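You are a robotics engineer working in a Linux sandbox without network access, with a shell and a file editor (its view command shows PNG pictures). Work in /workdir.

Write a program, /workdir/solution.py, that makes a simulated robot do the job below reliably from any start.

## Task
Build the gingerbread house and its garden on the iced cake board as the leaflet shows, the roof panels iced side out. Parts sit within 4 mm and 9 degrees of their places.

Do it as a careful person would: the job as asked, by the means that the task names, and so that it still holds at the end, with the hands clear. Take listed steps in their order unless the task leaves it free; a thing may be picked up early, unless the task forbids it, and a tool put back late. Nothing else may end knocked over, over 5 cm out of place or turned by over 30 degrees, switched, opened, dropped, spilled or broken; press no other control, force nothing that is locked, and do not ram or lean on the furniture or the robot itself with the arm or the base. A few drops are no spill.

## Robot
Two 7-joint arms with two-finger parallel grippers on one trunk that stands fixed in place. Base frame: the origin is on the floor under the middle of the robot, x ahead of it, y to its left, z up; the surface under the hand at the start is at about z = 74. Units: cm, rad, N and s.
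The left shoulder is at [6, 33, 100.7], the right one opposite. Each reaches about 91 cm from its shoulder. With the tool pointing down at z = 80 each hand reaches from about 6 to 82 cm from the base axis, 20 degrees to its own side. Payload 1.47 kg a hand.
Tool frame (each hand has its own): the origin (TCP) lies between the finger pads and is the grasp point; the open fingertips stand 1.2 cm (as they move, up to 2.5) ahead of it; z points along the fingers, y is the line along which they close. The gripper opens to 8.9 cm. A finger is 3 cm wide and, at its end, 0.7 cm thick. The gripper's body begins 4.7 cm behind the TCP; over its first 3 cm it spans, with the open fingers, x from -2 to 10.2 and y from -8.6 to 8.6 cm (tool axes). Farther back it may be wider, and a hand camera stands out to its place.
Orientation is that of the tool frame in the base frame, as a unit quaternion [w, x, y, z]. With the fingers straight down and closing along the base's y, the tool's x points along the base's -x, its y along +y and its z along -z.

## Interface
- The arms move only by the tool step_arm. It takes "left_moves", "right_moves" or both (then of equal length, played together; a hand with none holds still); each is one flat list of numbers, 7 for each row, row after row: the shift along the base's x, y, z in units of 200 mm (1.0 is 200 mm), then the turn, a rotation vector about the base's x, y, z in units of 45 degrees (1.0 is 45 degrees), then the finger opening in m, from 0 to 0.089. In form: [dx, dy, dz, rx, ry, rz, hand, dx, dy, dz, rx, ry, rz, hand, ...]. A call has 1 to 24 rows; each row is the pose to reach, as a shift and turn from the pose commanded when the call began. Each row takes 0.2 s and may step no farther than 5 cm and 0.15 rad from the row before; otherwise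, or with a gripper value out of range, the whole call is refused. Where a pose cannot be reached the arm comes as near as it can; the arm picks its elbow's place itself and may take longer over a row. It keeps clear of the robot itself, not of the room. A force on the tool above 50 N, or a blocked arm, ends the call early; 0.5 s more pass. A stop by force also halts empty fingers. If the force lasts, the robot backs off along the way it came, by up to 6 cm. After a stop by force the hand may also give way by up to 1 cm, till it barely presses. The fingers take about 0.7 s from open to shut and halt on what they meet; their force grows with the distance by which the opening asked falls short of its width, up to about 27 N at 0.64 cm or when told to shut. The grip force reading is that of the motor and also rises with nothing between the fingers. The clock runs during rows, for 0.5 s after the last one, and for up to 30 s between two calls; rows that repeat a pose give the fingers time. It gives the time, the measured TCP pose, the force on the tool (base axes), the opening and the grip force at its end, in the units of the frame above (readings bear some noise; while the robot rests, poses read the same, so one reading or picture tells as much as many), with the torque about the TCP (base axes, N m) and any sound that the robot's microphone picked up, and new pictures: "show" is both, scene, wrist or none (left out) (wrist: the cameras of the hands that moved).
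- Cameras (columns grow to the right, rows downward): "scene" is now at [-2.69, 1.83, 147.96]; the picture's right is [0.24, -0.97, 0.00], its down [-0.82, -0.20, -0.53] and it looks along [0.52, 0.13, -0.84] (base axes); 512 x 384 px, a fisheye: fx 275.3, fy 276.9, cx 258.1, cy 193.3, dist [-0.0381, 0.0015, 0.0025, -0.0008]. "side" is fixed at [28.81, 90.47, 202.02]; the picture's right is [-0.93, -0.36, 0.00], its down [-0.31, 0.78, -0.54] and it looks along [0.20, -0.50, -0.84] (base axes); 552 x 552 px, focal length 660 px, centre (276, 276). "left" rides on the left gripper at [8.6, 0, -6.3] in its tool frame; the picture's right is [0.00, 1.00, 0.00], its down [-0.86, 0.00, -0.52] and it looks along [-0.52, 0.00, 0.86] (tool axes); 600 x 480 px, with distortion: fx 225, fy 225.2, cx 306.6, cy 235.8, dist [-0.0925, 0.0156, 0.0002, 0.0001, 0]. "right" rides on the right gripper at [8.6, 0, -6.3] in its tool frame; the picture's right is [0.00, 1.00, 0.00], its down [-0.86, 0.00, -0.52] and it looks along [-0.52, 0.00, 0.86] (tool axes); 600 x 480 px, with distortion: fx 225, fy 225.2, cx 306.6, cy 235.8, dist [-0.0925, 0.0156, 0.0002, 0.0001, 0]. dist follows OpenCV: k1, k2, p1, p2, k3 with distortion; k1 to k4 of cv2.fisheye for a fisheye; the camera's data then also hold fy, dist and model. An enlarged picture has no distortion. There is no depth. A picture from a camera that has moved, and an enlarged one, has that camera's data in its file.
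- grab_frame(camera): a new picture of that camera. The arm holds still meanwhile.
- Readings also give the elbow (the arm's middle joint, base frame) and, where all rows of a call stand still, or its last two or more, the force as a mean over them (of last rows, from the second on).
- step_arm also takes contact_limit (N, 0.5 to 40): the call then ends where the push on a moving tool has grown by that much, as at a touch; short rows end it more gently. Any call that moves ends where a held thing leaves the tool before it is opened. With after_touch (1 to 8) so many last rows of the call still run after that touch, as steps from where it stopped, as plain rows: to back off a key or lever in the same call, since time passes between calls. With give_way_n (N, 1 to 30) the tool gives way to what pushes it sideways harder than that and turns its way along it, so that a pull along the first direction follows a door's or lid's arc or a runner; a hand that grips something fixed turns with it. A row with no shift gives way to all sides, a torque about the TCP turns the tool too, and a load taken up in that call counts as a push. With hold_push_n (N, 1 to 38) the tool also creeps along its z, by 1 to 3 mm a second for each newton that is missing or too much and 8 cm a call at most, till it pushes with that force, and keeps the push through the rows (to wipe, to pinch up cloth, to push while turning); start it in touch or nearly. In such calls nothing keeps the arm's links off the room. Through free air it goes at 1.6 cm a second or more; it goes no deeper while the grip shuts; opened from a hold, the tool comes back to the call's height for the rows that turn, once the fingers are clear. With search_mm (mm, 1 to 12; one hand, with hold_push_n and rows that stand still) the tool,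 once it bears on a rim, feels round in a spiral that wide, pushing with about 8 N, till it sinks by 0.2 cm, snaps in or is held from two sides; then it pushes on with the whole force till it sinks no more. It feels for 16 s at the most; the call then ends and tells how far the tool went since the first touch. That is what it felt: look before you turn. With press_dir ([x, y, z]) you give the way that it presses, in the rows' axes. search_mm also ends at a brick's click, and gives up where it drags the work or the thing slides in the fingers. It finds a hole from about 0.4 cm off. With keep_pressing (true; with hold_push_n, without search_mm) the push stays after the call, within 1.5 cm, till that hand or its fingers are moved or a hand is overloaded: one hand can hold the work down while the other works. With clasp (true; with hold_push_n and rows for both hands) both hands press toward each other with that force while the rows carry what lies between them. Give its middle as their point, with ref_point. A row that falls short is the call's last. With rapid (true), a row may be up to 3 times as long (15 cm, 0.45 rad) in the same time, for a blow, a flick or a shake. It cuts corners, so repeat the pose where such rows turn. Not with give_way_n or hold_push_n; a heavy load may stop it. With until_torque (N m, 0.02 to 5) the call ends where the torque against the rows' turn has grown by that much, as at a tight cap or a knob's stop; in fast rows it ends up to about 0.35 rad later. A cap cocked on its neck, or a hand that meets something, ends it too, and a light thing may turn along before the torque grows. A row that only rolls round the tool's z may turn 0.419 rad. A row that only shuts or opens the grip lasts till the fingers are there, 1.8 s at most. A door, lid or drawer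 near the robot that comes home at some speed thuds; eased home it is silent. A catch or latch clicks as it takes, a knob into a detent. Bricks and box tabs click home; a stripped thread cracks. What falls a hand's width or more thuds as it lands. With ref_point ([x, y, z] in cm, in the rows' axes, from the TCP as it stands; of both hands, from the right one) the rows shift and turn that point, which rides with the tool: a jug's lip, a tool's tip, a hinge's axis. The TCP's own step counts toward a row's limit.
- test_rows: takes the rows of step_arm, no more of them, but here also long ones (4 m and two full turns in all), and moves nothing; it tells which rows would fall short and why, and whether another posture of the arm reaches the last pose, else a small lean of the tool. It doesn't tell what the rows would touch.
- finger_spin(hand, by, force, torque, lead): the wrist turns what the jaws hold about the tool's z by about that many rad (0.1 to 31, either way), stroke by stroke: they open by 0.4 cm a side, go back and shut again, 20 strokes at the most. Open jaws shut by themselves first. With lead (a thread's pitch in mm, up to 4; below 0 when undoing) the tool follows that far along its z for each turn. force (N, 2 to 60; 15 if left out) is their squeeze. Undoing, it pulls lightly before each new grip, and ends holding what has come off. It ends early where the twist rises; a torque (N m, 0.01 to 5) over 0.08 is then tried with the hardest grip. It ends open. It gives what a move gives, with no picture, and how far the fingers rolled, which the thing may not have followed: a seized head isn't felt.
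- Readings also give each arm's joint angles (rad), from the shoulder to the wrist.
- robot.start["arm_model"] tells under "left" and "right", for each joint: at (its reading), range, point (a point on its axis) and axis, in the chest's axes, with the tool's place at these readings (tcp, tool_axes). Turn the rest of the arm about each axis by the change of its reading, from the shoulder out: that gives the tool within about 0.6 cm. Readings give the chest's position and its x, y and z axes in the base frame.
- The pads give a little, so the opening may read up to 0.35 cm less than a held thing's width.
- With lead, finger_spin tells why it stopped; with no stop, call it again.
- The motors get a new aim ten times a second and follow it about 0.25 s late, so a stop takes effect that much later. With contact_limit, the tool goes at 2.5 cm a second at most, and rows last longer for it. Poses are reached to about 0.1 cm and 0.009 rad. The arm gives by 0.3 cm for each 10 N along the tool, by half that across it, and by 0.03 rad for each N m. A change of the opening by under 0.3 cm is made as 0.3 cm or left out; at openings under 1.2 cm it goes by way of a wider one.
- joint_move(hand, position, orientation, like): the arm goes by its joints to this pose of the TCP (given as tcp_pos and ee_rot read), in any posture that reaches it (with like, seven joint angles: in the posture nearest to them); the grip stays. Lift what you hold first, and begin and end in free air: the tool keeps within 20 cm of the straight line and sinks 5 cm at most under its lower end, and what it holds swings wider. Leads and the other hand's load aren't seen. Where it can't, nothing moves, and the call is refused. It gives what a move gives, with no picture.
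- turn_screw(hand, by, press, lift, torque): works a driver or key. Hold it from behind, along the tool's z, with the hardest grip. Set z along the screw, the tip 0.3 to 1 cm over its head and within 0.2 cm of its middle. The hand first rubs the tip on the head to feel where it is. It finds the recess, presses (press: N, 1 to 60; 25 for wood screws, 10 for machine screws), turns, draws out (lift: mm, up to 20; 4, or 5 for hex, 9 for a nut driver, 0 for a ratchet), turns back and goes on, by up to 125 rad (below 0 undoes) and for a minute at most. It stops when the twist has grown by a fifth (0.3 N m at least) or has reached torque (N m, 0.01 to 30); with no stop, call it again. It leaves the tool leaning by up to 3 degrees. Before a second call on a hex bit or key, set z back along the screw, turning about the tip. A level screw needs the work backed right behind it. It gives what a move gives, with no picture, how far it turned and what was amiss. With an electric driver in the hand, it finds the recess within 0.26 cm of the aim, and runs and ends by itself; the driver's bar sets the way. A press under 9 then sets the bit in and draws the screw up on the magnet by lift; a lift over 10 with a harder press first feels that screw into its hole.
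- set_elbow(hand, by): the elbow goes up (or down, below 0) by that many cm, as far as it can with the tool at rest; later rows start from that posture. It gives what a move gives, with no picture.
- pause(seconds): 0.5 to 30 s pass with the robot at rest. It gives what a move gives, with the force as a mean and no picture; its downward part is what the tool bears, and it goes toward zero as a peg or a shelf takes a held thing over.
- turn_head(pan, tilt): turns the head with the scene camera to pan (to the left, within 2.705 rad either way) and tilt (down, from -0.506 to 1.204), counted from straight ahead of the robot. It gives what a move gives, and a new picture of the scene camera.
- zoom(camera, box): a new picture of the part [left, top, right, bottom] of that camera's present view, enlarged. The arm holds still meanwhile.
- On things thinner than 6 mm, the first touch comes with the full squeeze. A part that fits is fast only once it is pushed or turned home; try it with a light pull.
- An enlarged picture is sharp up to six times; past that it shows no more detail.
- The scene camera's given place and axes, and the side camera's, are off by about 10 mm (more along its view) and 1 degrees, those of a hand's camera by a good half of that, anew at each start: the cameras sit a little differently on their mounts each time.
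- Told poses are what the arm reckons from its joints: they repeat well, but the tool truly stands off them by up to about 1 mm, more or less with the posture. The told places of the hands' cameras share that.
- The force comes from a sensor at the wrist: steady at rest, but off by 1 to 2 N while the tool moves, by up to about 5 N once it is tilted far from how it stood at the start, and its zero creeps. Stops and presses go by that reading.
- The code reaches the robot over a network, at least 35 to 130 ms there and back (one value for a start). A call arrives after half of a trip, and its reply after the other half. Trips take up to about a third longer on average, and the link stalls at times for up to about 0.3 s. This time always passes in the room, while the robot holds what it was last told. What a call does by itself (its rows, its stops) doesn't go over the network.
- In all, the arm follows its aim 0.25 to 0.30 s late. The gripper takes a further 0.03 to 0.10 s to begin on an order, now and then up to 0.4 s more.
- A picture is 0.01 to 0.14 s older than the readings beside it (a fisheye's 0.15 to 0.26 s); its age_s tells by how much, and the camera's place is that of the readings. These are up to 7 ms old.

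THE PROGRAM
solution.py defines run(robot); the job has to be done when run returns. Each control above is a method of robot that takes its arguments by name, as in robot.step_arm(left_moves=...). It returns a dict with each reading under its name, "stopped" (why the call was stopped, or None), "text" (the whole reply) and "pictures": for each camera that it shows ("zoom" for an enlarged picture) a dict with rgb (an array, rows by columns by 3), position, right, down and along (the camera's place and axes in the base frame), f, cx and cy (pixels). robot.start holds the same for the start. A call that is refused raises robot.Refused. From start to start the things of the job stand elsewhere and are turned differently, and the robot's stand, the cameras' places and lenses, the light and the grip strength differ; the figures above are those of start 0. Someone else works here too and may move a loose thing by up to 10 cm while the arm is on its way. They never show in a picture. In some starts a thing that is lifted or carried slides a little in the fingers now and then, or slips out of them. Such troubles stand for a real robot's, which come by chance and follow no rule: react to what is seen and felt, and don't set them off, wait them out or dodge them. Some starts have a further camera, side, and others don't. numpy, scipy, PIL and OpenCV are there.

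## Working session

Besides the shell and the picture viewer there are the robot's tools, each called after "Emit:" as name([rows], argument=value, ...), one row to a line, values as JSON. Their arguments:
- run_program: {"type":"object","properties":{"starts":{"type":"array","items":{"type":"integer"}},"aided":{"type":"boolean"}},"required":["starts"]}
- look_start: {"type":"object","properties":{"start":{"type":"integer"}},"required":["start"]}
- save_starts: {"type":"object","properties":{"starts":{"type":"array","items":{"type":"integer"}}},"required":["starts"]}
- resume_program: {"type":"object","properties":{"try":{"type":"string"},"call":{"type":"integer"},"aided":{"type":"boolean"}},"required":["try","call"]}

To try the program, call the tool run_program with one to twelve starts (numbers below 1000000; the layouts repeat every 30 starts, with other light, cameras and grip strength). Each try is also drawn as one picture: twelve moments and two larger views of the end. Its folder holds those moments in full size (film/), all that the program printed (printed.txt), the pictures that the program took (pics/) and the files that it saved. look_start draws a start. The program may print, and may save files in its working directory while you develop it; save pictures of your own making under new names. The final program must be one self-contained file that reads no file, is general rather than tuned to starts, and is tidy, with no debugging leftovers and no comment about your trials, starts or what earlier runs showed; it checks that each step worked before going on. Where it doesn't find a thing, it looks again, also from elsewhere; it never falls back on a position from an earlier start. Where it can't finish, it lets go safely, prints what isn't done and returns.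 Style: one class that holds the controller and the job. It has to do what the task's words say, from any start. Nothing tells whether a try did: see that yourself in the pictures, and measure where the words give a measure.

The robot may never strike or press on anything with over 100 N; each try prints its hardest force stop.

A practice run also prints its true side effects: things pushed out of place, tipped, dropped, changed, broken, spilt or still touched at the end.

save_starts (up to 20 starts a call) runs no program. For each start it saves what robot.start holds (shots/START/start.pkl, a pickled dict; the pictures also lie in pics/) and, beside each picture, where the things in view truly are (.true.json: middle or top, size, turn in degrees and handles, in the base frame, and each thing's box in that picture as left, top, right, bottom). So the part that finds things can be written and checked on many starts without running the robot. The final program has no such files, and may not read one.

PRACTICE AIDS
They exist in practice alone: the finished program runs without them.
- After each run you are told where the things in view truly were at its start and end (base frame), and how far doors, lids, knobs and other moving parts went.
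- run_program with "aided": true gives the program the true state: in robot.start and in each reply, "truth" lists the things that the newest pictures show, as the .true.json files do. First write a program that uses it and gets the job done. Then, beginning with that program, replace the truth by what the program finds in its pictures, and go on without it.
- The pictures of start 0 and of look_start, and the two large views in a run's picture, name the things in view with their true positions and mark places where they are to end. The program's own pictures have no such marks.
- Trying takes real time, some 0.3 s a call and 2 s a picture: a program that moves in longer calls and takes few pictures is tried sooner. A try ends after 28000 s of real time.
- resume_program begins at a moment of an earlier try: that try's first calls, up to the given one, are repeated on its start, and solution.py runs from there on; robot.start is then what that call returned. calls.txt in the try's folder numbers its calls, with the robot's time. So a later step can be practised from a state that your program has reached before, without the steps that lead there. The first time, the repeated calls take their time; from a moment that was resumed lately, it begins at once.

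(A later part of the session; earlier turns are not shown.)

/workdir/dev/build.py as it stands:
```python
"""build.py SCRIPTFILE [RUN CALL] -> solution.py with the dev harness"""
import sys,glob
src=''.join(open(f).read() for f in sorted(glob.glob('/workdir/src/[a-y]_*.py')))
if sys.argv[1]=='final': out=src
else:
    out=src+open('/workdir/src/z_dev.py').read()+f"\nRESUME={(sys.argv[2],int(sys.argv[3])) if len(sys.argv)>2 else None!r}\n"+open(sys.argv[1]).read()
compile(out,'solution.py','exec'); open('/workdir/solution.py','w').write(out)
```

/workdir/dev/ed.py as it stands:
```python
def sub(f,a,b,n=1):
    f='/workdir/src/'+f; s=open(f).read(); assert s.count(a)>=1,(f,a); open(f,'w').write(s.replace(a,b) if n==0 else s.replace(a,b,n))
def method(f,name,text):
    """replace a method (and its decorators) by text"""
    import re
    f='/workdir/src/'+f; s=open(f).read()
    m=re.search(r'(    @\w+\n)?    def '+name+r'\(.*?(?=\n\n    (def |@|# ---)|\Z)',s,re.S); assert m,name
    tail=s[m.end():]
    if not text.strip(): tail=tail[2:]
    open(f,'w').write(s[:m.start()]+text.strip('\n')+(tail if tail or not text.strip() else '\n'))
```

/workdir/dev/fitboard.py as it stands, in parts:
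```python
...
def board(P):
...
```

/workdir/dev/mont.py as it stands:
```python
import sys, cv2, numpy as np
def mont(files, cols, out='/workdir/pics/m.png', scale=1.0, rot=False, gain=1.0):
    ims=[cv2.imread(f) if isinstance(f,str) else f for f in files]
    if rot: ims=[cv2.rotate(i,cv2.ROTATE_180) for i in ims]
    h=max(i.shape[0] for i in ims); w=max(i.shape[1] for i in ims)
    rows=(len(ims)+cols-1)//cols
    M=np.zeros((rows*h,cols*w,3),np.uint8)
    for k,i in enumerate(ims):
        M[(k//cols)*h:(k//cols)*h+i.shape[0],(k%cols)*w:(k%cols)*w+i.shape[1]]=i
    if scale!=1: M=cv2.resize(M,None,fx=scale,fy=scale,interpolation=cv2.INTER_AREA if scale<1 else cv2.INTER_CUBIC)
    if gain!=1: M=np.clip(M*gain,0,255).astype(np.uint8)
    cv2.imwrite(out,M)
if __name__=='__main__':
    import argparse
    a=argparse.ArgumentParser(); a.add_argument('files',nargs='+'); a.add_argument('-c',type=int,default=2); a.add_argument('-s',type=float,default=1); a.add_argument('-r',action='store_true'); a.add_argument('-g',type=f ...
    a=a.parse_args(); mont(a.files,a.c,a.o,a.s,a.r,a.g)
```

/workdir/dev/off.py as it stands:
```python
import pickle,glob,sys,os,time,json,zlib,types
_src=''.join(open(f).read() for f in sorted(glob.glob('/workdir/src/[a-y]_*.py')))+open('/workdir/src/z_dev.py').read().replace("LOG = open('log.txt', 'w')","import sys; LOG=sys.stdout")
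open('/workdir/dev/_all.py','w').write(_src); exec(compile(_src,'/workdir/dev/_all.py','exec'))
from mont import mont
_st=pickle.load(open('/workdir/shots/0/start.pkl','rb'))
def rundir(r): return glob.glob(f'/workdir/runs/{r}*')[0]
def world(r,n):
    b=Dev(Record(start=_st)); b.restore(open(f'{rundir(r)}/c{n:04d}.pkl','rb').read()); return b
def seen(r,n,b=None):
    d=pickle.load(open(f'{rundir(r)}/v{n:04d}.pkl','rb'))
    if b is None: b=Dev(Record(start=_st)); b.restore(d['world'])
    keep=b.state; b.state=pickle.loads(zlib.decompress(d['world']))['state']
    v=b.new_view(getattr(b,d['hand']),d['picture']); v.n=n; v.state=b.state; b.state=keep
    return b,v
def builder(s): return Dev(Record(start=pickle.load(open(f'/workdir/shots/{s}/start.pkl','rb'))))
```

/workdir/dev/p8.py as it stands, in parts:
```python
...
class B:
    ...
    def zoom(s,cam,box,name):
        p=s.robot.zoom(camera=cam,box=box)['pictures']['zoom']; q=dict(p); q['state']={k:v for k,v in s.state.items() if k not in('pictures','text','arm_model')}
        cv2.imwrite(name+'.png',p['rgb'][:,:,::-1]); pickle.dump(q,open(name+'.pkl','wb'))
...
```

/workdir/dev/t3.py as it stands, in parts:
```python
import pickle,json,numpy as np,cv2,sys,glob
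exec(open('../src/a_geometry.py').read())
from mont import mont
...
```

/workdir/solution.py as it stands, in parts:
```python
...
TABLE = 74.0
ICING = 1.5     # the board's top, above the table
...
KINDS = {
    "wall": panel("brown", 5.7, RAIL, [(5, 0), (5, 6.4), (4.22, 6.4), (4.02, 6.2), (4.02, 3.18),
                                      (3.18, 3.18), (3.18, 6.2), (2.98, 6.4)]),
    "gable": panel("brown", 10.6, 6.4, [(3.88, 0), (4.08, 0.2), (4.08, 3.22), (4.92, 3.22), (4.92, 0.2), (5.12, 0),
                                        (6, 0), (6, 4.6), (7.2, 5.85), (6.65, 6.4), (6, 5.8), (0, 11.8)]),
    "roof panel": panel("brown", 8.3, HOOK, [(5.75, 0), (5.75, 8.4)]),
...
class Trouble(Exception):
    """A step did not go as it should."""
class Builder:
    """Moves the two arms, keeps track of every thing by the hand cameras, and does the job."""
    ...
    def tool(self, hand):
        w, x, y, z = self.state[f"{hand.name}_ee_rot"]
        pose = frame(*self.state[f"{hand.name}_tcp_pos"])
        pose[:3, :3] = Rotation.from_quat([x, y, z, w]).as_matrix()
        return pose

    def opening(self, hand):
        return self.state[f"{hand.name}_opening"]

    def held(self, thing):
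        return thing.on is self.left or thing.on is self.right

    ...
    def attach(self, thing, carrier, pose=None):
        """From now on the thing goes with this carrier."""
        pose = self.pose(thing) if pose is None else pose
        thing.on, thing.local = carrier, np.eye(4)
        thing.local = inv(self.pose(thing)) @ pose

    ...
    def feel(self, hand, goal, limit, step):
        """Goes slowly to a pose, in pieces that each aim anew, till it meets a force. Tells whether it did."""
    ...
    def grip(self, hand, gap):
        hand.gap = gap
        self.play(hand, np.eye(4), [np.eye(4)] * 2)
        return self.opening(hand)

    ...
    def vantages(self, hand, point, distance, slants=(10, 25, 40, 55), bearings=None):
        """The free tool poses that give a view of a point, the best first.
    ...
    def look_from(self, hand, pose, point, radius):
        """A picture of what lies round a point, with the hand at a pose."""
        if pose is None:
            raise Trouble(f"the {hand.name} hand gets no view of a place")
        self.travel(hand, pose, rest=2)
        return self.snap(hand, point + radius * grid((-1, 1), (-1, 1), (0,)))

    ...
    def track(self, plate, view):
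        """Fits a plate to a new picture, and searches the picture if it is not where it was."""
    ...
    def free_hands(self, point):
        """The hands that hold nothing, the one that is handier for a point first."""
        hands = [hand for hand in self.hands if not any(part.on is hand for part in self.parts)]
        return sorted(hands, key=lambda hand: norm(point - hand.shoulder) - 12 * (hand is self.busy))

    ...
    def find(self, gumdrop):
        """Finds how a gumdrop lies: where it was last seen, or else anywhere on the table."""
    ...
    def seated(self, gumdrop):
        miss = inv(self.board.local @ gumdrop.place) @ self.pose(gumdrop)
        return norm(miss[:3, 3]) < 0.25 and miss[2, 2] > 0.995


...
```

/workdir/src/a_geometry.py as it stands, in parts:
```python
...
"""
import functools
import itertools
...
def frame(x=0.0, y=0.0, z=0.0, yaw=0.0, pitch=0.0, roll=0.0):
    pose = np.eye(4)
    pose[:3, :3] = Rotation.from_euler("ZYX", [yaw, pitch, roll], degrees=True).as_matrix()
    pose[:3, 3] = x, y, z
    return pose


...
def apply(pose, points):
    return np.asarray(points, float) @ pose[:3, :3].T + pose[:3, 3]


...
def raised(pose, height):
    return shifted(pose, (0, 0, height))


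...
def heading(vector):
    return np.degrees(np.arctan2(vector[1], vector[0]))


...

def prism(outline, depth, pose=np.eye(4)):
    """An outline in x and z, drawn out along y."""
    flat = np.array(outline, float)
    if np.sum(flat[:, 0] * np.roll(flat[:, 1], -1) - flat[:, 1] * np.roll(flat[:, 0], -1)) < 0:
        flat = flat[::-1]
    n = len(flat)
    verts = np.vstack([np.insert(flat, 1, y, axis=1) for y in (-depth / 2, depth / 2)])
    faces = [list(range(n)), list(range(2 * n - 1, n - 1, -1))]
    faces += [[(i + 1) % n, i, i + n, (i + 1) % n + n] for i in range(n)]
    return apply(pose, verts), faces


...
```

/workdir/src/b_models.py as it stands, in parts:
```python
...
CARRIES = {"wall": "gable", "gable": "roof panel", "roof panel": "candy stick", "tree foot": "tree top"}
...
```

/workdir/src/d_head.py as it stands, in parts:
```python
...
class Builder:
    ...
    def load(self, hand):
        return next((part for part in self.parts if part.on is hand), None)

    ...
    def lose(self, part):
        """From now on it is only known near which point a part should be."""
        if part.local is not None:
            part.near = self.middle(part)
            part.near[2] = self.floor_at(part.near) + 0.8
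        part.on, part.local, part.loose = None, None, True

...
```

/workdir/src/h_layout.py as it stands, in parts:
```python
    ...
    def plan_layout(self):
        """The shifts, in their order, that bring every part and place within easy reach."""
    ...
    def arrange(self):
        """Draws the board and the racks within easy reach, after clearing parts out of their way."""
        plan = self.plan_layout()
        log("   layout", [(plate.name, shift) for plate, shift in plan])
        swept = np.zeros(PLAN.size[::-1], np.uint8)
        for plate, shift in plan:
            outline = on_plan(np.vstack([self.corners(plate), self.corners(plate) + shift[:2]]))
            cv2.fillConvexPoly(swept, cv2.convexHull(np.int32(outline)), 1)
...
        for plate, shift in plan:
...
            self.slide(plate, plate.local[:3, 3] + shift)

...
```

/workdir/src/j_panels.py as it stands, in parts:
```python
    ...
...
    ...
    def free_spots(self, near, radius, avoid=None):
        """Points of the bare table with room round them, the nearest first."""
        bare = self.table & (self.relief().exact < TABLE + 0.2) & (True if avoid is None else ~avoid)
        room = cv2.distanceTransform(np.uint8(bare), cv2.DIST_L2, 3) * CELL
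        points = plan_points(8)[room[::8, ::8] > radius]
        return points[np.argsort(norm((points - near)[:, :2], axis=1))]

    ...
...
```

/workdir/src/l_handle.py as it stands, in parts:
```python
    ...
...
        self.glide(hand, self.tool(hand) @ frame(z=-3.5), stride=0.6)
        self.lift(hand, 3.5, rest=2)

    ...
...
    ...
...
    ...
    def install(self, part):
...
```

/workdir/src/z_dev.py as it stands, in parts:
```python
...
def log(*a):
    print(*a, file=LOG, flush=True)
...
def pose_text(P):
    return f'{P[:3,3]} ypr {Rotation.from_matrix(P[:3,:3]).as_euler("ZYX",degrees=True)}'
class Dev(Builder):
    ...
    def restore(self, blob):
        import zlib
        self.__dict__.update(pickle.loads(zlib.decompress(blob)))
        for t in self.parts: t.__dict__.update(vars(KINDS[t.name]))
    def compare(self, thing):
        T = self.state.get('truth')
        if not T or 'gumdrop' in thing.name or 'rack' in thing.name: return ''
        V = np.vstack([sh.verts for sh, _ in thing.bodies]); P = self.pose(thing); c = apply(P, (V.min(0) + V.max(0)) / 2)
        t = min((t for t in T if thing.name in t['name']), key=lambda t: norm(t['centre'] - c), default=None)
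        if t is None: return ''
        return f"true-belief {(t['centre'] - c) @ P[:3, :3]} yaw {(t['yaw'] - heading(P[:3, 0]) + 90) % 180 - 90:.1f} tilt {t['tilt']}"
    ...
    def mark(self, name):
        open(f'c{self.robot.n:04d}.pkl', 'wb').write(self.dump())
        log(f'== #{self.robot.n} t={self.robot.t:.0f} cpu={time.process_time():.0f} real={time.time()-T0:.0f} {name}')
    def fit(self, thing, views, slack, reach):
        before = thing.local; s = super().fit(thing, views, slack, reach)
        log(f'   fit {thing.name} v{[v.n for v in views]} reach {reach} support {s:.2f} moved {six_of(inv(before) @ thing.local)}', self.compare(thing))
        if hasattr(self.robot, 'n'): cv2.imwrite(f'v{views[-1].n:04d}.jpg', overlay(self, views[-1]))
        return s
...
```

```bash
            if gumdrop.on is None and gumdrop.local is not None:
                total += 3 * ~self.passes(gumdrop, plate, 0, shifts)
''','''        for stray in self.strays():
            total += 3 * ~self.passes(stray, plate, 0, shifts)
''')
sub('h_layout.py','''after clearing gumdrops out of their way''','''after clearing parts out of their way''')
sub('h_layout.py','''        for gumdrop in self.gumdrops:
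            if gumdrop.on is None and not all(self.passes(gumdrop, plate, 0, shift) for plate, shift in plan):
                self.find(gumdrop)
                self.ferry(gumdrop, swept > 0)
        for plate, shift in plan:
            self.drawn.append(plate)
            self.slide(plate, plate.local[:3, 3] + shift)
''','''        for stray in self.strays():
            if not all(self.passes(stray, plate, 0, shift) for plate, shift in plan):
                self.find(stray)
                self.ferry(stray, swept > 0)
        for plate, shift in plan:
            self.drawn.append((plate, plate.local[:3, 3]))
            self.slide(plate, plate.local[:3, 3] + shift)

    def put_back(self):
        """Slides the board and the racks back to where they stood, as far as their ways are free."""
        while self.drawn:
            plate, origin = self.drawn[-1]
            others = [other for other in self.plates + self.strays() if other is not plate]
            for share in (1, 0.8, 0.6):
                shift = share * (origin - plate.local[:3, 3])
                if all(self.passes(other, plate, 0, shift, 0.3) for other in others):
                    self.slide(plate, plate.local[:3, 3] + shift)
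                    break
            self.drawn.pop()
''')
sub('h_layout.py','''    def passes(self, a, b, start, end):''','''    def passes(self, a, b, start, end, margin=1.5):''')
sub('h_layout.py','''least = min(1.5, self''','''least = min(margin, self''')
sub('h_layout.py','''            if not self.feel(hand, start, 6, 0.3) and 1.2 < self.grip(hand, 0) < 1.9:
''','''            if not self.feel(hand, raised(start, 0.3), 6, 0.3):
                self.feel(hand, raised(start, -0.35), 3, 0.08)
            log("   pinch", self.tool(hand)[2, 3] - start[2, 3], self.state[hand.name + "_contact_force"])
            if self.tool(hand)[2, 3] < start[2, 3] + 0.1 and 1.2 < self.grip(hand, 0) < 1.9:
''')
E
cat > /workdir/src/j_panels.py <<'E'


    # ------------------------------------------------------------ choosing how to hold a part

    @staticmethod
    def grasps(part):
        """The tool's poses, in a part's frame, with which the part can go into its place; each with its cost."""
        if part.name == "candy stick":
            return [(abs(x) / 2 + 5 * up, hand_pose(x, 0, part.grip + up, turn))
                    for turn in (0, 180) for x in (0, -2, 2, -4, 4) for up in (0, 0.15)]
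        leans = (0,) if part.name == "roof panel" else (0, -12, 12, -24, 24)
        return [((lean / 12) ** 2, hand_pose(0, 0, part.grip, turn, lean)) for turn in (0, 180) for lean in leans]

    def holds(self, part):
        """All ways to hold a panel or the stick: by its faces from any side, or edge to edge."""
        holds = [Record(cost=cost, grasp=grasp, gap=3.0, width=part.width) for cost, grasp in self.grasps(part)]
        middle = part.cloud.mean(0)
        for turn, lean, overlap in itertools.product((0, 180), range(0, 360, 15), (3.2, 2.0)):
            aimed = hand_pose(*middle, turn, lean)
            rim = apply(inv(aimed), part.bodies[0][0].verts)[:, 2].min()
            holds.append(Record(cost=3.7 - overlap, grasp=aimed @ frame(z=rim + overlap - 2.5), gap=3.0, width=part.width))
        for (height, across, width, gap), face, turn, lean in itertools.product(
                part.spans, (0, 180), (0, 180), (-55, -45, -30, 30, 45, 55)):
            corner = frame(z=height, yaw=face, roll=90) @ hand_pose(0, 0, 0.08 - THICK / 2, across + turn, lean)
            grasp = corner @ frame(x=-1.5 * np.sign(lean), z=-fingertip(width))
            holds.append(Record(cost=1.5, grasp=grasp, gap=gap, width=width))
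        return holds

    @staticmethod
    def places(part):
        """Where on the board a part is let go. A roof panel stands steeper then, to leave the finger room."""
        if part.name == "roof panel":
            return [part.place @ frame(y=THICK / 2, z=0.13, roll=11) @ frame(y=-THICK / 2)]
        return [raised(part.place, 0.45 * (part.name == "candy stick")) @ frame(yaw=yaw)
                for yaw in range(0, 360, 15 if part.soft else 180)]

    def choose_place(self, hand, part, grasp, relief):
        """The cost of putting a part down with a grasp, and which way round that is done best."""
        options = []
        for place in self.places(part):
            pose = self.board.local @ place @ grasp
            cost = self.strain(hand, pose) + self.strain(hand, raised(pose, part.entry + 1))
            if cost < np.inf and part.soft:
                cost += self.crowding(hand, raised(pose, 0.3), 2.6, relief)
            elif cost < np.inf:
                cost += self.crowding(hand, pose, 2.0, relief, part.name not in ("roof panel", "candy stick"))
            options.append((cost, place))
        return min(options, key=lambda option: option[0])

    def plan_placing(self, part):
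        """The best way to take a part as it stands and bring it straight to its place."""
        if part.soft:
            return self.plan_gumdrop(part, (self.board.local @ part.place)[None, :3, 3], part.entry + 0.05, (0,))
        hand, relief, best = part.rack.hand, self.relief(part), Record(cost=np.inf)
        for cost, grasp in self.grasps(part):
            pose = self.pose(part) @ grasp
            cost += self.strain(hand, pose) + self.strain(hand, raised(pose, 6)) + self.crowding(hand, pose, 3.0, relief)
            if cost < best.cost and pose[2, 2] < -0.6:
                onward, place = self.choose_place(hand, part, grasp, relief)
                twists = self.wrist(hand, np.array([self.tool(hand), pose, self.board.local @ place @ grasp])).twist
                cost += onward + np.abs(np.diff(twists)).sum() / 400
                if cost < best.cost:
                    best = Record(cost=cost, hand=hand, grasp=grasp, gap=3.0, width=part.width)
        return best

    def free_spots(self, near, radius, avoid=None):
        """Points of the bare table with room round them, the nearest first."""
        bare = self.table & (self.relief().exact < TABLE + 0.2) & (True if avoid is None else ~avoid)
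        room = cv2.distanceTransform(np.uint8(bare), cv2.DIST_L2, 3) * CELL
        points = plan_points(8)[room[::8, ::8] > radius]
        return points[np.argsort(norm((points - near)[:, :2], axis=1))]

    def free_hands(self, point):
        """The hands that hold nothing, the one that is handier for a point first."""
        hands = [hand for hand in self.hands if self.load(hand) is None]
        return sorted(hands, key=lambda hand: norm(point - hand.shoulder) - 12 * (hand is self.busy))

    def easiest(self, hand, poses, gap, relief):
        """The cost of the best of many tool poses, and that pose."""
        poses = poses.reshape(-1, 4, 4)
        costs = self.strain(hand, poses) + self.strain(hand, raised(poses, 6))
        best, choice = np.inf, None
        for index in np.argsort(costs)[:48]:
            if costs[index] < best:
                cost = costs[index] + self.crowding(hand, raised(poses[index], 0.1), gap, relief)
                if cost < best:
                    best, choice = cost, poses[index]
        return best, choice

    def plan_gumdrop(self, gumdrop, points, rim, tilts):
        """The best way to take a gumdrop and stand it on one of some points.

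        The fingertips stay over a rim there. Let go at one of the tilts, it rocks back upright.
        Without tilts it is only moved, and put down as it lay.
        """
        pose, relief = self.pose(gumdrop), self.relief(gumdrop)
        waist = apply(pose, (0, 0, WAIST))
        up = pose[:3, 2] if tilts else np.array([0.0, 0.0, 1.0])
        facings = [TURNS] if up[2] > 0.98 else [frame(yaw=heading(up) + yaw)[None] for yaw in (0, 180)]
        best = Record(cost=np.inf)
        for facing, lean, tilt, offset in itertools.product(facings, range(-60, 49, 6), tilts or [0], (0, -0.55, 0.55, -1.1, 1.1)):
            axis = (facing[0] @ hand_pose(0, 0, 0, 0, lean))[:3, :3].T @ up
            upright = lean if len(facing) > 1 else np.degrees(np.arctan2(-axis[0], -axis[2]))
            onward = upright - np.sign(upright) * tilt
            height = WAIST * np.cos(np.radians(tilt)) + 0.9 * np.sin(np.radians(tilt)) + 0.16 * (not tilts)
            leans = np.radians([lean, onward])
            rooms = np.array([waist[2] - self.floor_at(waist) - 0.1 - gumdrop.entry * (gumdrop.on is self.board), height - rim])
            depth = np.min((rooms - 1.5 * np.abs(np.sin(leans)) + offset * np.sin(leans)) / np.cos(leans))
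            cost = np.sum(leans ** 2) * 2 + (tilt / 20) ** 2 + offset ** 2 / 3 + (max(0.5 - depth, 0) / 0.2) ** 2
            if abs(onward) > 62 or depth < 0.1 or cost > best.cost:
                continue
            pad = frame(-offset, 0, depth - 2.5)
            for hand in self.free_hands(waist):
                there, take = self.easiest(hand, shifted(facing @ hand_pose(0, 0, 0, 0, lean) @ pad, waist), 3.0, relief)
                if cost + there < best.cost:
                    goals = shifted(TURNS @ hand_pose(0, 0, height, 0, onward) @ pad, points[:, None])
                    back, goal = self.easiest(hand, goals, 2.6, relief)
                    total = cost + there + back + 0.3 * (hand is not self.busy)
                    if total < best.cost:
                        place = goal @ inv(take) @ pose
                        best = Record(cost=total, hand=hand, grasp=inv(pose) @ take, gap=3.0, width=gumdrop.width,
                                      place=place, rest=level(place, TABLE) if tilts else place)
        return best

    def plan_turning(self, part, points):
        """The best way to bring a panel or the stick onto one of some points, as nearly upright as can be."""
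        pose, relief, best = self.pose(part), self.relief(part), Record(cost=np.inf)
        attitudes = [(30 * (pitch % 180 > 0), frame(pitch=pitch)) for pitch in part.stands]
        for rank, attitude in attitudes + [(60, frame(roll=roll)) for roll in (-90, 90)]:
            corners = apply(attitude, part.bodies[0][0].verts)
            attitude = shifted(attitude, -np.r_[corners.mean(0)[:2], corners[:, 2].min()])
            for hold, hand in itertools.product(self.holds(part), self.free_hands(pose[:3, 3])):
                downward = -np.array([(pose @ hold.grasp)[2, 2], (attitude @ hold.grasp)[2, 2]])
                cost = rank + hold.cost + 4 * np.sum((1 - downward) ** 2) + 0.3 * (hand is not self.busy)
                if downward.min() > 0.55 and cost < best.cost:
                    cost += self.easiest(hand, pose @ hold.grasp, hold.gap, relief)[0]
                    if cost < best.cost:
                        goals = shifted(TURNS @ attitude @ hold.grasp, points[:, None])
                        back, goal = self.easiest(hand, goals, hold.gap, relief)
                        if cost + back < best.cost:
                            place = goal @ inv(hold.grasp)
                            best = Record(cost=cost + back, hand=hand, grasp=hold.grasp, gap=hold.gap, width=hold.width,
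                                          place=place, rest=place)
        return best
E
cat > /workdir/src/k_loose.py <<'E'

    # ------------------------------------------------------------ finding loose parts

    def rest_poses(self, point):
        """How a gumdrop may rest with its middle at a point, each way with the slack that is left to it."""
        standing = frame(*point[:2], self.floor_at(point))
        lying = [standing @ frame(z=0.85, yaw=yaw, pitch=93) @ frame(z=-0.8) for yaw in range(0, 360, 45)]
        return [(standing, (1, 1, 0, 0, 0, 0))] + [(pose, (0, 1, 1, 30, 0, 0)) for pose in lying]

    def recognise(self, gumdrop, view, point):
        """Fits a gumdrop to a close picture: standing, lying or, failing that, leaning on something."""
        results = []
        for free in (False, True):
            for pose, slack in self.rest_poses(point):
                gumdrop.on, gumdrop.local = None, pose
                support = self.fit(gumdrop, [view], (0.5, 0.5, 0.5, 25, 25, 0) if free else slack, 0.45)
                results.append((support - 0.1 * free, gumdrop.local))
                if support > 0.93:
                    break
            support, pose = max(results, key=lambda result: result[0])
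            if support > 0.75:
                break
        self.attach(gumdrop, self.carrier_at(point), pose)
        if support < 0.5:
            self.lose(gumdrop)
        return support >= 0.5

    def examine_gumdrop(self, hand, gumdrop, point):
        for slants in ((30, 40, 50, 60), (0, 10)):
            bearings = heading(hand.shoulder - point) + np.array([0, 60, -60, 120, -120, 180])
            pose = next(self.vantages(hand, point, 14, slants, bearings), None)
            if pose is not None:
                view = self.look_from(hand, pose, point, 5)
                if self.carrier_at(point) is self.board:
                    self.track(self.board, wide := self.snap(hand))
                    view.camera = wide.camera
                if any(self.recognise(gumdrop, view, seen) for seen in self.blobs(view, gumdrop)[:2]):
                    return True
        return False

    def agreement(self, part, clues, poses):
        """For many poses of a part, how well it lies on its colour and covers the unexplained patches."""
        total = 0
        for clue in clues:
            seen = np.float32(self.eye(clue.view) @ poses)
            points = np.float32(part.cloud) @ seen[:, :3, :3].mT + seen[:, None, :3, 3]
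            pixels = np.float32(project(clue.view, points))
            hidden = ~inside(clue.view, pixels) | (sample(clue.near, pixels, cv2.INTER_NEAREST) * (points[..., 2] - 0.8) > 1)
            total += np.where(hidden, 0.7, sample(clue.colour, pixels)).mean(1) / len(clues)
            squares = (dot(pixels, pixels)[..., None] - 2 * pixels @ clue.spots.T).min(1) + dot(clue.spots, clue.spots)
            apart = np.sqrt(np.abs(squares)) * points[..., 2].mean(1, keepdims=True) / clue.view.f
            total += clue.weight * np.mean(1 / (1 + (apart / (0.3 + part.size / 16)) ** 4), axis=1)
        return total - np.maximum(TABLE - (poses[:, 2, :3] @ part.cloud.T).min(1) - poses[:, 2, 3], 0)

    def climb(self, part, clues, poses):
        """Betters each of some poses by random steps that grow finer. Gives them with the best first."""
        middle = frame(*part.cloud.mean(0))
        for step in np.geomspace(1, 0.1, 18):
            steps = self.chance.normal(0, step * np.repeat([part.size / 16, 14], 3), (len(poses), 10, 6))
            steps[:, 0] = 0
            tried = poses[:, None] @ middle @ nudge(steps) @ inv(middle)
            merits = self.agreement(part, clues, tried.reshape(-1, 4, 4)).reshape(len(poses), -1)
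            poses = tried[np.arange(len(poses)), merits.argmax(1)]
        return poses[np.argsort(-merits.max(1))]

    def clues(self, part, views):
        """For each picture that shows an unexplained patch of a part's colour, what it tells of the part."""
        clues = []
        for view in views:
            every, fresh, near = self.stains(view, part)
            count, labels, stats, _ = cv2.connectedComponentsWithStats(cv2.morphologyEx(fresh, cv2.MORPH_OPEN, disc(1)))
            if count > 1:
                areas = stats[1:, cv2.CC_STAT_AREA]
                spots = np.argwhere(np.isin(labels, 1 + np.flatnonzero(areas > areas.max() / 4)))[:, ::-1]
                clues.append(Record(view=view, near=np.float32(near), colour=cv2.GaussianBlur(np.float32(every), (0, 0), 2),
                                    spots=np.float32(self.chance.choice(spots, 40)), weight=len(spots) ** 0.5))
        total = sum(clue.weight for clue in clues)
        for clue in clues:
            clue.weight /= total
        return clues

    def locate(self, part, views, point, guess):
        """Finds a panel or the stick, in whatever attitude, from several pictures of a point."""
        clues = self.clues(part, views)
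        if len(clues) < 2:
            return False
        middle = frame(*part.cloud.mean(0))
        spread = self.chance.normal(0, (2, 2, 3, 90, 90, 90), (1500, 6))
        poses = shifted(nudge(spread), point + (0, 0, 2)) @ inv(middle)
        poses = self.climb(part, clues, poses[np.argsort(-self.agreement(part, clues, poses))[:20]])
        poses = self.climb(part, clues, np.array([poses[0] @ middle @ frame(pitch=pitch) @ inv(middle)
                                                  for pitch in range(0, 360, 20)]))
        starts = []
        for pose in poses:
            if len(starts) < 3 and all(angle_between(pose[:3, 2], other[:3, 2]) > 30 for other in starts):
                starts.append(pose)
        results = []
        for start in starts + [guess] * (guess is not None):
            part.local = start
            support = self.fit(part, views, (0.6, 0.6, 0.6, 8, 8, 8), 0.6)
            merit = self.agreement(part, clues, part.local[None])[0]
            log("   located", round(merit, 2), round(support, 2), pose_text(part.local))
            results.append((merit + support / 2, part.local))
        merit, pose = max(results, key=lambda result: result[0])
        if part.name == "candy stick":
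            pose = frame(*pose[:3, 3], heading(pose[:3, 0]), -np.degrees(np.arcsin(pose[2, 0])))
        elif part.name == "roof panel" and pose[2, 2] < 0:
            pose = pose @ middle @ frame(pitch=180) @ inv(middle)
        self.attach(part, self.carrier_at(apply(pose, middle[:3, 3])), pose)
        if merit < 1.7:
            self.lose(part)
        return merit >= 1.7

    def examine_panel(self, hand, part, point, guess):
        views = []
        for bearing in heading(hand.shoulder - point) + np.array([-100, 0, 100]):
            pose = next(self.vantages(hand, point + (0, 0, 2), 12 + part.size, (25, 40, 10), bearing + np.array([0, 30, -30])), None)
            if pose is not None:
                views.append(self.look_from(hand, pose, point + (0, 0, 2), 3 + 0.7 * part.size))
        return self.locate(part, views, point, guess)

    def examine(self, part, point, guess=None):
        """Takes a close look at a place. Tells whether the part is there."""
        for hand in self.free_hands(point):
            part.near, hand.gap = point, 6.0
            if self.examine_gumdrop(hand, part, point) if part.soft else self.examine_panel(hand, part, point, guess):
                return True
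            if self.busy is hand:
                break
        return False

    def wide_views(self, near):
        """Pictures of the whole table, one by one, beginning above a point."""
        spots = grid((42, 68), (-45, -15, 15, 45), (TABLE,))
        for spot in [np.clip(near, spots.min(0), spots.max(0)), *sorted(spots, key=lambda spot: norm(spot - near))]:
            for hand in self.free_hands(spot):
                if hand.side * spot[1] > -8:
                    hand.gap = 8.9
                    yield self.overview(hand, *spot[:2])
                    break

    def find(self, part):
        """Finds how a loose part lies: where it was last seen, or else anywhere on the table."""
        guess = None if part.local is None else self.pose(part)
        self.lose(part)
        if guess is not None and self.examine(part, part.near, guess):
            return
        near = self.plates[2].local[:3, 3] if part.near is None else part.near
        for view in self.wide_views(near):
            if any(self.examine(part, point) for point in self.blobs(view, part)[:2]):
                return
        part.near = near
        raise Trouble(f"the {part.name} is not to be found")

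    def misplacement(self, part):
        """How far a part's middle is from where it belongs, and by how much the part is turned."""
        miss = inv(self.board.local @ part.place) @ self.pose(part)
        middle = np.zeros(3) if part.soft else part.cloud.mean(0)
        lengthwise, upward = np.degrees(np.arccos(np.clip([abs(miss[0, 0]), miss[2, 2]], -1, 1)))
        angle = upward if part.soft else lengthwise if part.name == "candy stick" else max(lengthwise, upward)
        return norm(apply(miss, middle) - middle), angle

    def seated(self, part):
        distance, angle = self.misplacement(part)
        log("   misplacement", round(distance, 2), round(angle, 1))
        return distance < (0.2 if part.soft else 0.36) and angle < 6
E
cat > /workdir/src/l_handle.py <<'E'

    # ------------------------------------------------------------ taking parts and setting them down

    def squeeze(self, hand, part, width):
        """Shuts the fingers, on a gumdrop only lightly. Tells whether the part is between them."""
        if hand.gap > width + 0.9:
            self.grip(hand, width + 0.6)
        if not part.soft:
            return -0.4 < self.grip(hand, 0) - width < 0.2 + 0.1 * width
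        for gap in width - np.array([0.15, 0.19, 0.23, 0.27]):
            self.grip(hand, gap)
            if self.grip_force(hand) > 2.2 and self.opening(hand) > gap + 0.04:
                return True
            self.grip(hand, gap + 0.4)
        return False

    def close_on(self, hand, part, grasp, width):
        """Lowers the open fingers over a part, shuts them and lifts it a little."""
        pose, gap = self.pose(part) @ grasp, hand.gap
        self.servo(hand, backed(pose, max(0, self.tool(hand)[2, 3] - pose[2, 3] - 2.5)), 0.08)
        self.feel(hand, pose, 4 if part.loose else 6, 0.35)
        if norm((self.tool(hand) - pose)[:3, 3]) < 0.25 and self.squeeze(hand, part, width):
            seen = inv(self.tool(hand)) @ self.pose(part)
            part.on, part.local = hand, inv(grasp)
            part.local[[0, 2], 3] = seen[[0, 2], 3]
            log("   gripped", hand.gap, self.opening(hand), self.grip_force(hand))
            self.lift(hand, 2, stride=0.8)
            return
        log("   missed", six_of(inv(pose) @ self.tool(hand)), self.opening(hand), self.grip_force(hand))
        self.grip(hand, gap)
        self.glide(hand, backed(self.tool(hand), 5), stride=1.5)
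        part.loose = True
        raise Trouble(f"the {part.name} did not come between the fingers")

    def pick(self, part, plan):
        """Looks once more from above a part, and takes it."""
        hand = plan.hand
        hand.gap = plan.gap
        self.travel(hand, self.within_reach(hand, backed(self.pose(part) @ plan.grasp, 7)), rest=2)
        if not part.loose:
            view = self.confirm(part.rack, hand)
        else:
            view = self.snap(hand, np.vstack([self.extent(part) + 1.5 * way for way in grid((-1, 1), (-1, 1), (0,))]))
        if part.soft:
            self.fit(part, [view], (0.5, 0.5, 0, 0, 0, 0) if self.pose(part)[2, 2] > 0.7 else (0, 0.5, 0.5, 10, 0, 0), 0.5)
        elif part.name == "candy stick":
            self.fit(part, [view], (0.2, 0.2 if part.loose else 0.05, 0, 0, 0, 0.3), 0.3)
        elif part.loose:
            flat = abs(self.pose(part)[2, 1]) > 0.7
            self.fit(part, [view], (0.2, 0, 0.2, 0, 1, 0) if flat else (0.1, 0.2, 0, 0, 0, 1), 0.3)
        log("   coverage", round(self.coverage(view, part), 2), self.compare(part))
        if self.coverage(view, part) < 0.3:
            self.lose(part)
            raise Trouble(f"the {part.name} is not where it was")
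        self.close_on(hand, part, plan.grasp, plan.width)

    def let_go(self, hand, gap):
        self.grip(hand, gap)
        self.glide(hand, self.tool(hand) @ frame(z=-3.5), stride=0.6)
        self.lift(hand, 3.5, rest=2)

    def ferry(self, part, avoid=None):
        """Brings a loose part to a free and handy spot of the table, and stands it up there if it can."""
        handy = np.array([45.0, self.middle(part)[1] / 2 if part.soft else 15 * part.rack.hand.side, TABLE])
        spots = self.free_spots(handy, max(5, part.size / 2 + 1), avoid)[:160:4]
        plan = self.plan_gumdrop(part, spots, 0.1, (0, 15, 30)) if part.soft else self.plan_turning(part, spots)
        if part.soft and plan.cost == np.inf:
            plan = self.plan_gumdrop(part, spots, 0.1, ())
        if plan.cost == np.inf:
            raise OutOfReach(f"no way to take the {part.name}")
        log("   ferry", round(plan.cost, 1), plan.hand.name, plan.gap, pose_text(plan.grasp), pose_text(plan.place))
        hand = plan.hand
        self.pick(part, plan)
        goal = plan.place @ inv(part.local)
        self.travel(hand, self.within_reach(hand, raised(goal, 4)), rest=2)
        self.feel(hand, raised(goal, -0.05 if part.soft else -0.2), 3, 0.15)
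        log("   set down", self.tool(hand)[2, 3] - goal[2, 3], self.compare(part))
        self.attach(part, None, plan.rest)
        self.let_go(hand, plan.gap)

    def stand(self, hand, part):
        """Stands the held part upright on a free spot of the table close by, and opens the fingers."""
        grasp, relief = inv(part.local), self.relief()
        spots = (frame(*point, heading(self.pose(part)[:3, 0]) + yaw) @ frame(z=-part.bodies[0][0].verts[:, 2].min())
                 for point in self.free_spots(self.tool(hand)[:3, 3], part.size / 2 + 2) for yaw in (0, 90, -90))
        spot = next((spot for spot in spots if self.strain(hand, raised(spot @ grasp, 5)) < 1.5
                     and self.crowding(hand, raised(spot @ grasp, 0.1), 2.0, relief) <= 1), None)
        if spot is None:
            raise Trouble(f"no room to stand the {part.name}")
        self.travel(hand, self.within_reach(hand, raised(spot @ grasp, 4.5)), rest=2)
        self.feel(hand, raised(spot @ grasp, -0.3), 3, 0.15)
        log("   stood at", self.tool(hand)[2, 3] - (spot @ grasp)[2, 3], self.compare(part))
        self.attach(part, None, level(self.pose(part), spot[2, 3]))
        part.loose = True
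        self.grip(hand, part.width + 1.1)

    def regrip(self, hand, part):
        """Takes a panel anew that may have slid in the fingers."""
        grasp = inv(part.local)
        self.stand(hand, part)
        turn, lean = 180 * round(heading(-grasp[:3, 0]) / 180), np.degrees(np.arcsin(-grasp[2, 0]))
        self.close_on(hand, part, hand_pose(0, 0, part.grip, turn, lean), part.width)

    def check_icing(self, hand, part):
        """Looks at a face of a standing roof panel, and notes which way round the panel stands."""
        face = apply(self.pose(part), grid(np.arange(-4, 4.1, 0.1), (0,), np.arange(4.5, 7.5, 0.1)))
        hand.gap = 3.0
        for side in (-1, 1):
            normal = side * self.pose(part)[:3, 1]
            bearings = heading(normal) + np.array([0, 25, -25])
            pose = next(self.vantages(hand, face.mean(0) + 0.9 * normal, 18, (35, 45, 55), bearings), None)
            if pose is not None:
                view = self.look_from(hand, pose, face.mean(0), 8)
                brown = sample(np.float32(self.coloured(view, "brown")),
                               project(view, apply(self.eye(view), face + normal * THICK / 2))).mean()
                log("   icing", side, brown, view.n)
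                if brown < 0.5:
                    break
                if (brown < 0.88) != (side < 0):
                    part.local = part.local @ frame(yaw=180)
                return
        if not part.loose:
            self.inspect(part.rack, hand)
        part.loose = True
        raise Trouble("the roof panel's faces are not to be seen")

    def sink(self, hand, part, goal):
        """Lowers the held part into its place, feeling for it on a rim. Tells whether it may be let go."""
        def left_over():
            return self.tool(hand)[2, 3] - goal[2, 3]

        if not self.feel(hand, raised(goal, part.entry + 0.4), 5, 0.35):
            self.servo(hand, raised(goal, part.entry + 0.4))
            self.feel(hand, raised(goal, -0.1), 3 if part.soft else 7, 0.14)
        log("   sank", six_of(inv(goal) @ self.tool(hand)), round(left_over(), 2), self.state[hand.name + "_contact_force"], self.compare(part))
        if part.soft or part.name == "candy stick":
            return True
        if part.entry == RAIL and RAIL / 2 - 0.05 < left_over() < RAIL + 0.2:
            self.play(hand, np.eye(4), [np.eye(4)] * 4, hold_push_n=3, search_mm=5, press_dir=[0, 0, -1])
            log("   searched", six_of(inv(goal) @ self.tool(hand)), round(left_over(), 2), self.state[hand.name + "_contact_force"], self.compare(part))
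        return left_over() < (0.28 if part.entry <= HOOK else 1.0)

    def verify(self, part, views):
        """Whether pictures of the board show a part in its place. If not, the part counts as loose."""
        self.attach(part, self.board, self.board.local @ part.place)
        support = self.fit(part, views, (0.3, 0.3, 0.1, 5, 5, 0) if part.soft else (0.4, 0.4, 0.2, 3, 3, 3), 0.5)
        coverage = max(self.coverage(view, part) for view in views)
        log("   verify", part.name, round(support, 2), round(coverage, 2), self.compare(part))
        part.loose = coverage < 0.3 or support > 0.4 and not self.seated(part)
        if not part.loose:
            part.local = part.place
        return not part.loose

    def put(self, hand, part, place):
        """Sets the held part into its place on the board and lets go, unless it does not go in."""
        def goal():
            return self.board.local @ place @ inv(part.local)

        hover = max(7, part.entry + 3.5)
        self.travel(hand, self.within_reach(hand, raised(goal(), hover)), rest=2)
        log("   hover", self.opening(hand), self.grip_force(hand), self.compare(part))
        self.confirm(self.board, hand)
        if part.soft:
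            self.fit(part, [self.snap(hand, self.extent(part))], (0.1, 0.1, 0.05, 3, 3, 0), 0.3)
        if not self.sink(hand, part, goal()):
            self.glide(hand, self.within_reach(hand, raised(goal(), hover)), stride=1.0)
            self.regrip(hand, part)
            raise Trouble(f"the {part.name} did not go into its place")
        self.attach(part, self.board, self.board.local @ part.place)
        part.loose = True
        self.let_go(hand, part.width + {"roof panel": 0.6, "candy stick": 0.5}.get(part.name, 1.0))
        view = self.confirm(self.board, hand)
        if part.soft:
            view, wide = self.snap(hand, self.extent(part)), view
            view.camera = wide.camera
        if not self.verify(part, [view]):
            raise Trouble(f"the {part.name} does not sit in its place")

    def fetch(self, part):
        """Takes a part so that it can go into its place, by way of the table if need be.

        Tells whether it is held; it is left alone if it turns out to sit in its place.
        """
        for _ in range(4):
            if part.loose:
                self.find(part)
                if self.seated(part):
                    part.loose = False
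                    return False
            plan = self.plan_placing(part)
            if plan.cost < np.inf and part.name == "roof panel":
                self.check_icing(plan.hand, part)
                plan = self.plan_placing(part)
            if plan.cost < np.inf:
                log("   plan", round(plan.cost, 1), plan.hand.name, pose_text(self.pose(part)), pose_text(plan.grasp))
                self.pick(part, plan)
                return True
            if not part.loose:
                break
            self.ferry(part)
        raise OutOfReach(f"no way to bring the {part.name} to its place")

    def install(self, part):
        """Brings a part to its place."""
        if self.held(part) and part.on.grip_width != part.width:
            self.release(part.on)
        if self.held(part) or self.fetch(part):
            hand = part.on
            cost, place = self.choose_place(hand, part, inv(part.local), self.relief())
            if cost == np.inf:
                raise OutOfReach(f"no way to place the {part.name}")
            self.put(hand, part, place)
E
```

```text
(no output)
```

```bash
cd /workdir/dev; python - <<'E'
from ed import *
sub('l_handle.py','''        if self.held(part) and part.on.grip_width != part.width:
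            self.release(part.on)
''','''        if self.held(part) and self.opening(part.on) > part.width + 1:
            self.release()
''')
sub('l_handle.py','''        self.grip(hand, part.width + 1.1)

''','''        self.grip(hand, min(self.opening(hand) + 1.15, 8.9))

    def release(self):
        """Puts down whatever the hands hold: upright on a free spot, or else right below."""
        for hand in self.hands:
            part = self.load(hand)
            if part is not None:
                with contextlib.suppress(Trouble):
                    self.stand(hand, part)
                if self.held(part):
                    self.feel(hand, raised(self.tool(hand), TABLE - self.tool(hand)[2, 3]), 3, 0.4)
                    self.lose(part)
                self.let_go(hand, max(hand.gap, min(self.opening(hand) + 0.4, 8.9)))

''')
sub('a_geometry.py','import functools','import contextlib\nimport functools')
sub('a_geometry.py','''def prism(''','''TURNS = np.array([frame(yaw=yaw) for yaw in range(0, 360, 15)])


def prism(''')
sub('h_layout.py','''        plan = self.plan_layout()
''','''        self.release()
        plan = self.plan_layout()
''')
E
cat > /workdir/src/m_job.py <<'E'

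    # ------------------------------------------------------------ the whole job

    def persist(self, step, *arguments):
        """Does a step, and begins it anew after a trouble."""
        trouble = None
        for _ in range(8):
            try:
                if isinstance(trouble, OutOfReach) and step != self.arrange:
                    self.arrange()
                return step(*arguments)
            except (Trouble, self.robot.Refused) as error:
                trouble = error
                log("TROUBLE", trouble); self.mark("trouble")
        raise Trouble(str(trouble))

    def review(self):
        """Looks the board over from several sides, and reopens the steps that no longer hold."""
        point = apply(self.board.local, (0, 0, ICING + 3))
        hand, views = self.free_hands(point)[0], []
        hand.gap = 8.9
        for bearing in heading(self.board.local[:3, 1]) + np.array([180, 60, -60]):
            pose = next(self.vantages(hand, point, 24, (35, 20, 50), bearing + np.array([0, 25, -25])), None)
            if pose is not None and self.track(self.board, view := self.look_from(hand, pose, point, 17)):
                views.append(Record(view=view, board=self.board.local))
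        if not views:
            raise Trouble("the board is not to be seen")
        for seen in views:
            seen.view.camera = self.board.local @ inv(seen.board) @ seen.view.camera
        for part in self.parts:
            if part.done and not self.verify(part, [seen.view for seen in views]):
                part.done = False

    def finish(self, part):
        """Installs a part, unless that would mean pulling it out from under another."""
        if any(other.done and other.name == CARRIES.get(part.name) for other in self.parts):
            self.find(part)
            if not self.seated(part):
                raise Trouble(f"the {part.name} has shifted under the parts on it")
        else:
            self.install(part)
        self.attach(part, self.board, self.board.local @ part.place)
        part.done, part.loose = True, False

    def work(self):
        self.persist(self.survey)
        self.mark("surveyed")
        self.persist(self.arrange)
        self.mark("arranged")
        self.build()

    def build(self):
        for _ in range(3):
            for part in self.parts:
                if not part.done:
                    self.persist(self.finish, part)
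                    self.mark("put " + part.name)
            self.persist(self.put_back)
            self.mark("back")
            self.persist(self.review)
            if all(part.done for part in self.parts):
                return

    def run(self):
        """Does the job, takes the hands away, and tells what is left undone."""
        for step in (self.work, self.release, self.put_back, self.withdraw):
            try:
                step()
            except (Trouble, self.robot.Refused) as trouble:
                print(f"Gave up: {trouble}.")
        undone = [part.name for part in self.parts if not part.done]
        print(f"Not done: {', '.join(undone)}." if undone else "The house and its garden are built.")


def run(robot):
    Builder(robot).run()
E
cd /workdir; python - <<'E'
s=open('src/z_dev.py').read()
s=s.replace("""        for t in self.parts: t.__dict__.update(vars(KINDS[t.name]))""","""        for t in self.parts:
            t.__dict__.update(vars(KINDS[t.name]))
            if not hasattr(t, 'loose'): t.loose = t.soft and not t.done; t.near = None
        if not hasattr(self, 'chance'):
            self.chance = np.random.default_rng(0); self.drawn = [(p, p.home) for p in self.drawn]""")
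s=s.replace("if not T or 'gumdrop' in thing.name or 'rack' in thing.name: return ''","if not T or 'gumdrop' in thing.name or 'rack' in thing.name or thing.local is None: return ''")
s=s.replace("""        log(f'   fit {thing.name}""","""        if not getattr(self, 'quiet', 0): log(f'   fit {thing.name}""")
open('src/z_dev.py','w').write(s)
E
cat > dev/s2.py <<'E'
def script(b):
    r=b.robot.turn_head(pan=0.1,tilt=0.6)
    cv2.imwrite('leaflet.png',b.robot.zoom(camera='scene',box=[190,130,330,235])['pictures']['zoom']['rgb'][:,:,::-1])
    b.robot.turn_head(pan=0.15,tilt=0.95)
    b.run()
E
cat > dev/s3.py <<'E'
def script(b):
    b.work=b.build; b.run()
E
python dev/build.py dev/s3.py 020_start8 381; python -m pyflakes solution.py 2>&1 | head; grep -n "gumdrops\|\.home\|GUMDROP" src/*.py | head
```

```text
python3.13: No module named pyflakes
src/g_ready.py:68:        """Finds the table, the board, the racks and the gumdrops."""
src/h_layout.py:34:            spots, lift = (self.places(part), part.entry + 2) if plate is self.board else ([part.home], 8)
src/h_layout.py:135:            spot, spare = part.place if plate is self.board else part.home, part.foot / 2 - 1.5
src/z_dev.py:47:            self.chance = np.random.default_rng(0); self.drawn = [(p, p.home) for p in self.drawn]
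```

```bash
cd /workdir/dev; cat > t15.py <<'E'
from off import *
b=world('020_start33',212)
for i,p in enumerate(b.parts):
    if p.soft or i and b.parts[i-1].name==p.name: continue
    keep=(p.on,p.local); p.loose=True
    P=frame(58,26,TABLE+0.35,yaw=40*i,roll=90 if p.name!='candy stick' else 0)@frame(*-p.cloud.mean(0))
    if p.name=='candy stick': P[2,3]=TABLE+0.55
    p.on,p.local=None,P
    for k in range(4):
        t=time.time(); plan=b.plan_placing(p) if not p.done else Record(cost=np.inf if p.local[2,2]<0.9 else 0)
        if plan.cost<np.inf or p.local[2,2]>0.9: print(p.name,len(p.cloud),'direct',round(plan.cost,1)); break
        spots=b.free_spots(np.array([45,15*p.rack.hand.side,74]),max(5,p.size/2+1))[:160:4]
        plan=b.plan_turning(p,spots)
        if plan.cost==np.inf: print(p.name,'no plan',len(spots)); break
        print(p.name,round(plan.cost,1),plan.hand.name,plan.gap,'tool z',(p.local@plan.grasp)[2,2].round(2),(plan.place@plan.grasp)[2,2].round(2),pose_text(plan.place),round(time.time()-t,1))
        p.local=plan.rest
    p.on,p.local=keep
E
python t15.py 2>&1 | grep -v Warn | tail -40
```

```text
wall 35.3 right 7.8 tool z -0.71 -0.71 [29.23 23.58 79.  ] ypr [-105.   90.    0.] 0.5
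wall 32.1 right 7.8 tool z -0.82 -0.82 [48.77 16.42 79.  ] ypr [75. 90.  0.] 0.4
wall 1.2 left 3.0 tool z -0.71 -0.71 [58. 23. 74.] ypr [-90.   0.   0.] 0.3
wall 80 direct 0
gable 61.8 left 8.32 tool z -0.87 -0.87 [34.92 71.   74.35] ypr [90.  0. 90.] 0.3
gable 14.1 left 8.32 tool z -0.57 -0.82 [74. 15. 74.] ypr [15.  0.  0.] 0.3
gable 64 direct 0
roof panel 61.8 left 8.9 tool z -0.87 -0.87 [37.64 32.9  74.35] ypr [-120.   -0.   90.] 0.6
roof panel 40.7 left 8.9 tool z -0.71 -0.71 [ 27.9  -23.36  79.75] ypr [-60.  90.   0.] 0.4
roof panel 2.3 right 3.0 tool z -0.71 -0.71 [72. -5. 74.] ypr [90.  0.  0.] 0.4
roof panel 80 direct inf
candy stick 78 direct 1.2
tree foot 61.7 left 6.2 tool z -0.87 -0.87 [67.75  6.75 74.35] ypr [135.   0.  90.] 0.3
tree foot 61.6 left 6.2 tool z -0.87 -0.87 [28.75 -1.41 74.35] ypr [-60.   0.  90.] 0.3
tree foot 61.6 left 6.2 tool z -0.87 -0.87 [ 42.25 -12.75  74.35] ypr [-45.   0.  90.] 0.3
tree foot 8.5 left 6.2 tool z -0.71 -0.71 [ 28. -19.  74.] ypr [-75.   0.   0.] 0.3
tree top 2.9 left 6.2 tool z -0.71 -0.71 [72. 11. 74.] ypr [-0.  0. -0.] 0.3
tree top 70 direct inf
fence 61.7 left 8.2 tool z -0.87 -0.87 [ 33.71 -23.29  74.35] ypr [-45.   0.  90.] 0.3
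fence 61.6 left 8.2 tool z -0.87 -0.87 [ 30.34 -11.63  74.35] ypr [-105.    0.   90.] 0.3
fence 61.6 left 8.2 tool z -0.87 -0.87 [28.34 15.63 74.35] ypr [-75.   0.  90.] 0.3
fence 61.6 left 8.2 tool z -0.87 -0.87 [ 33.71 -23.29  74.35] ypr [-45.   0.  90.] 0.3
man 62.0 right 6.0 tool z -0.87 -0.87 [75.19  8.84 74.35] ypr [-60.   0.  90.] 0.3
man 6.8 right 6.0 tool z -0.71 -0.71 [ 36. -31.  74.] ypr [180.   0.   0.] 0.3
man 76 direct 3.2
```

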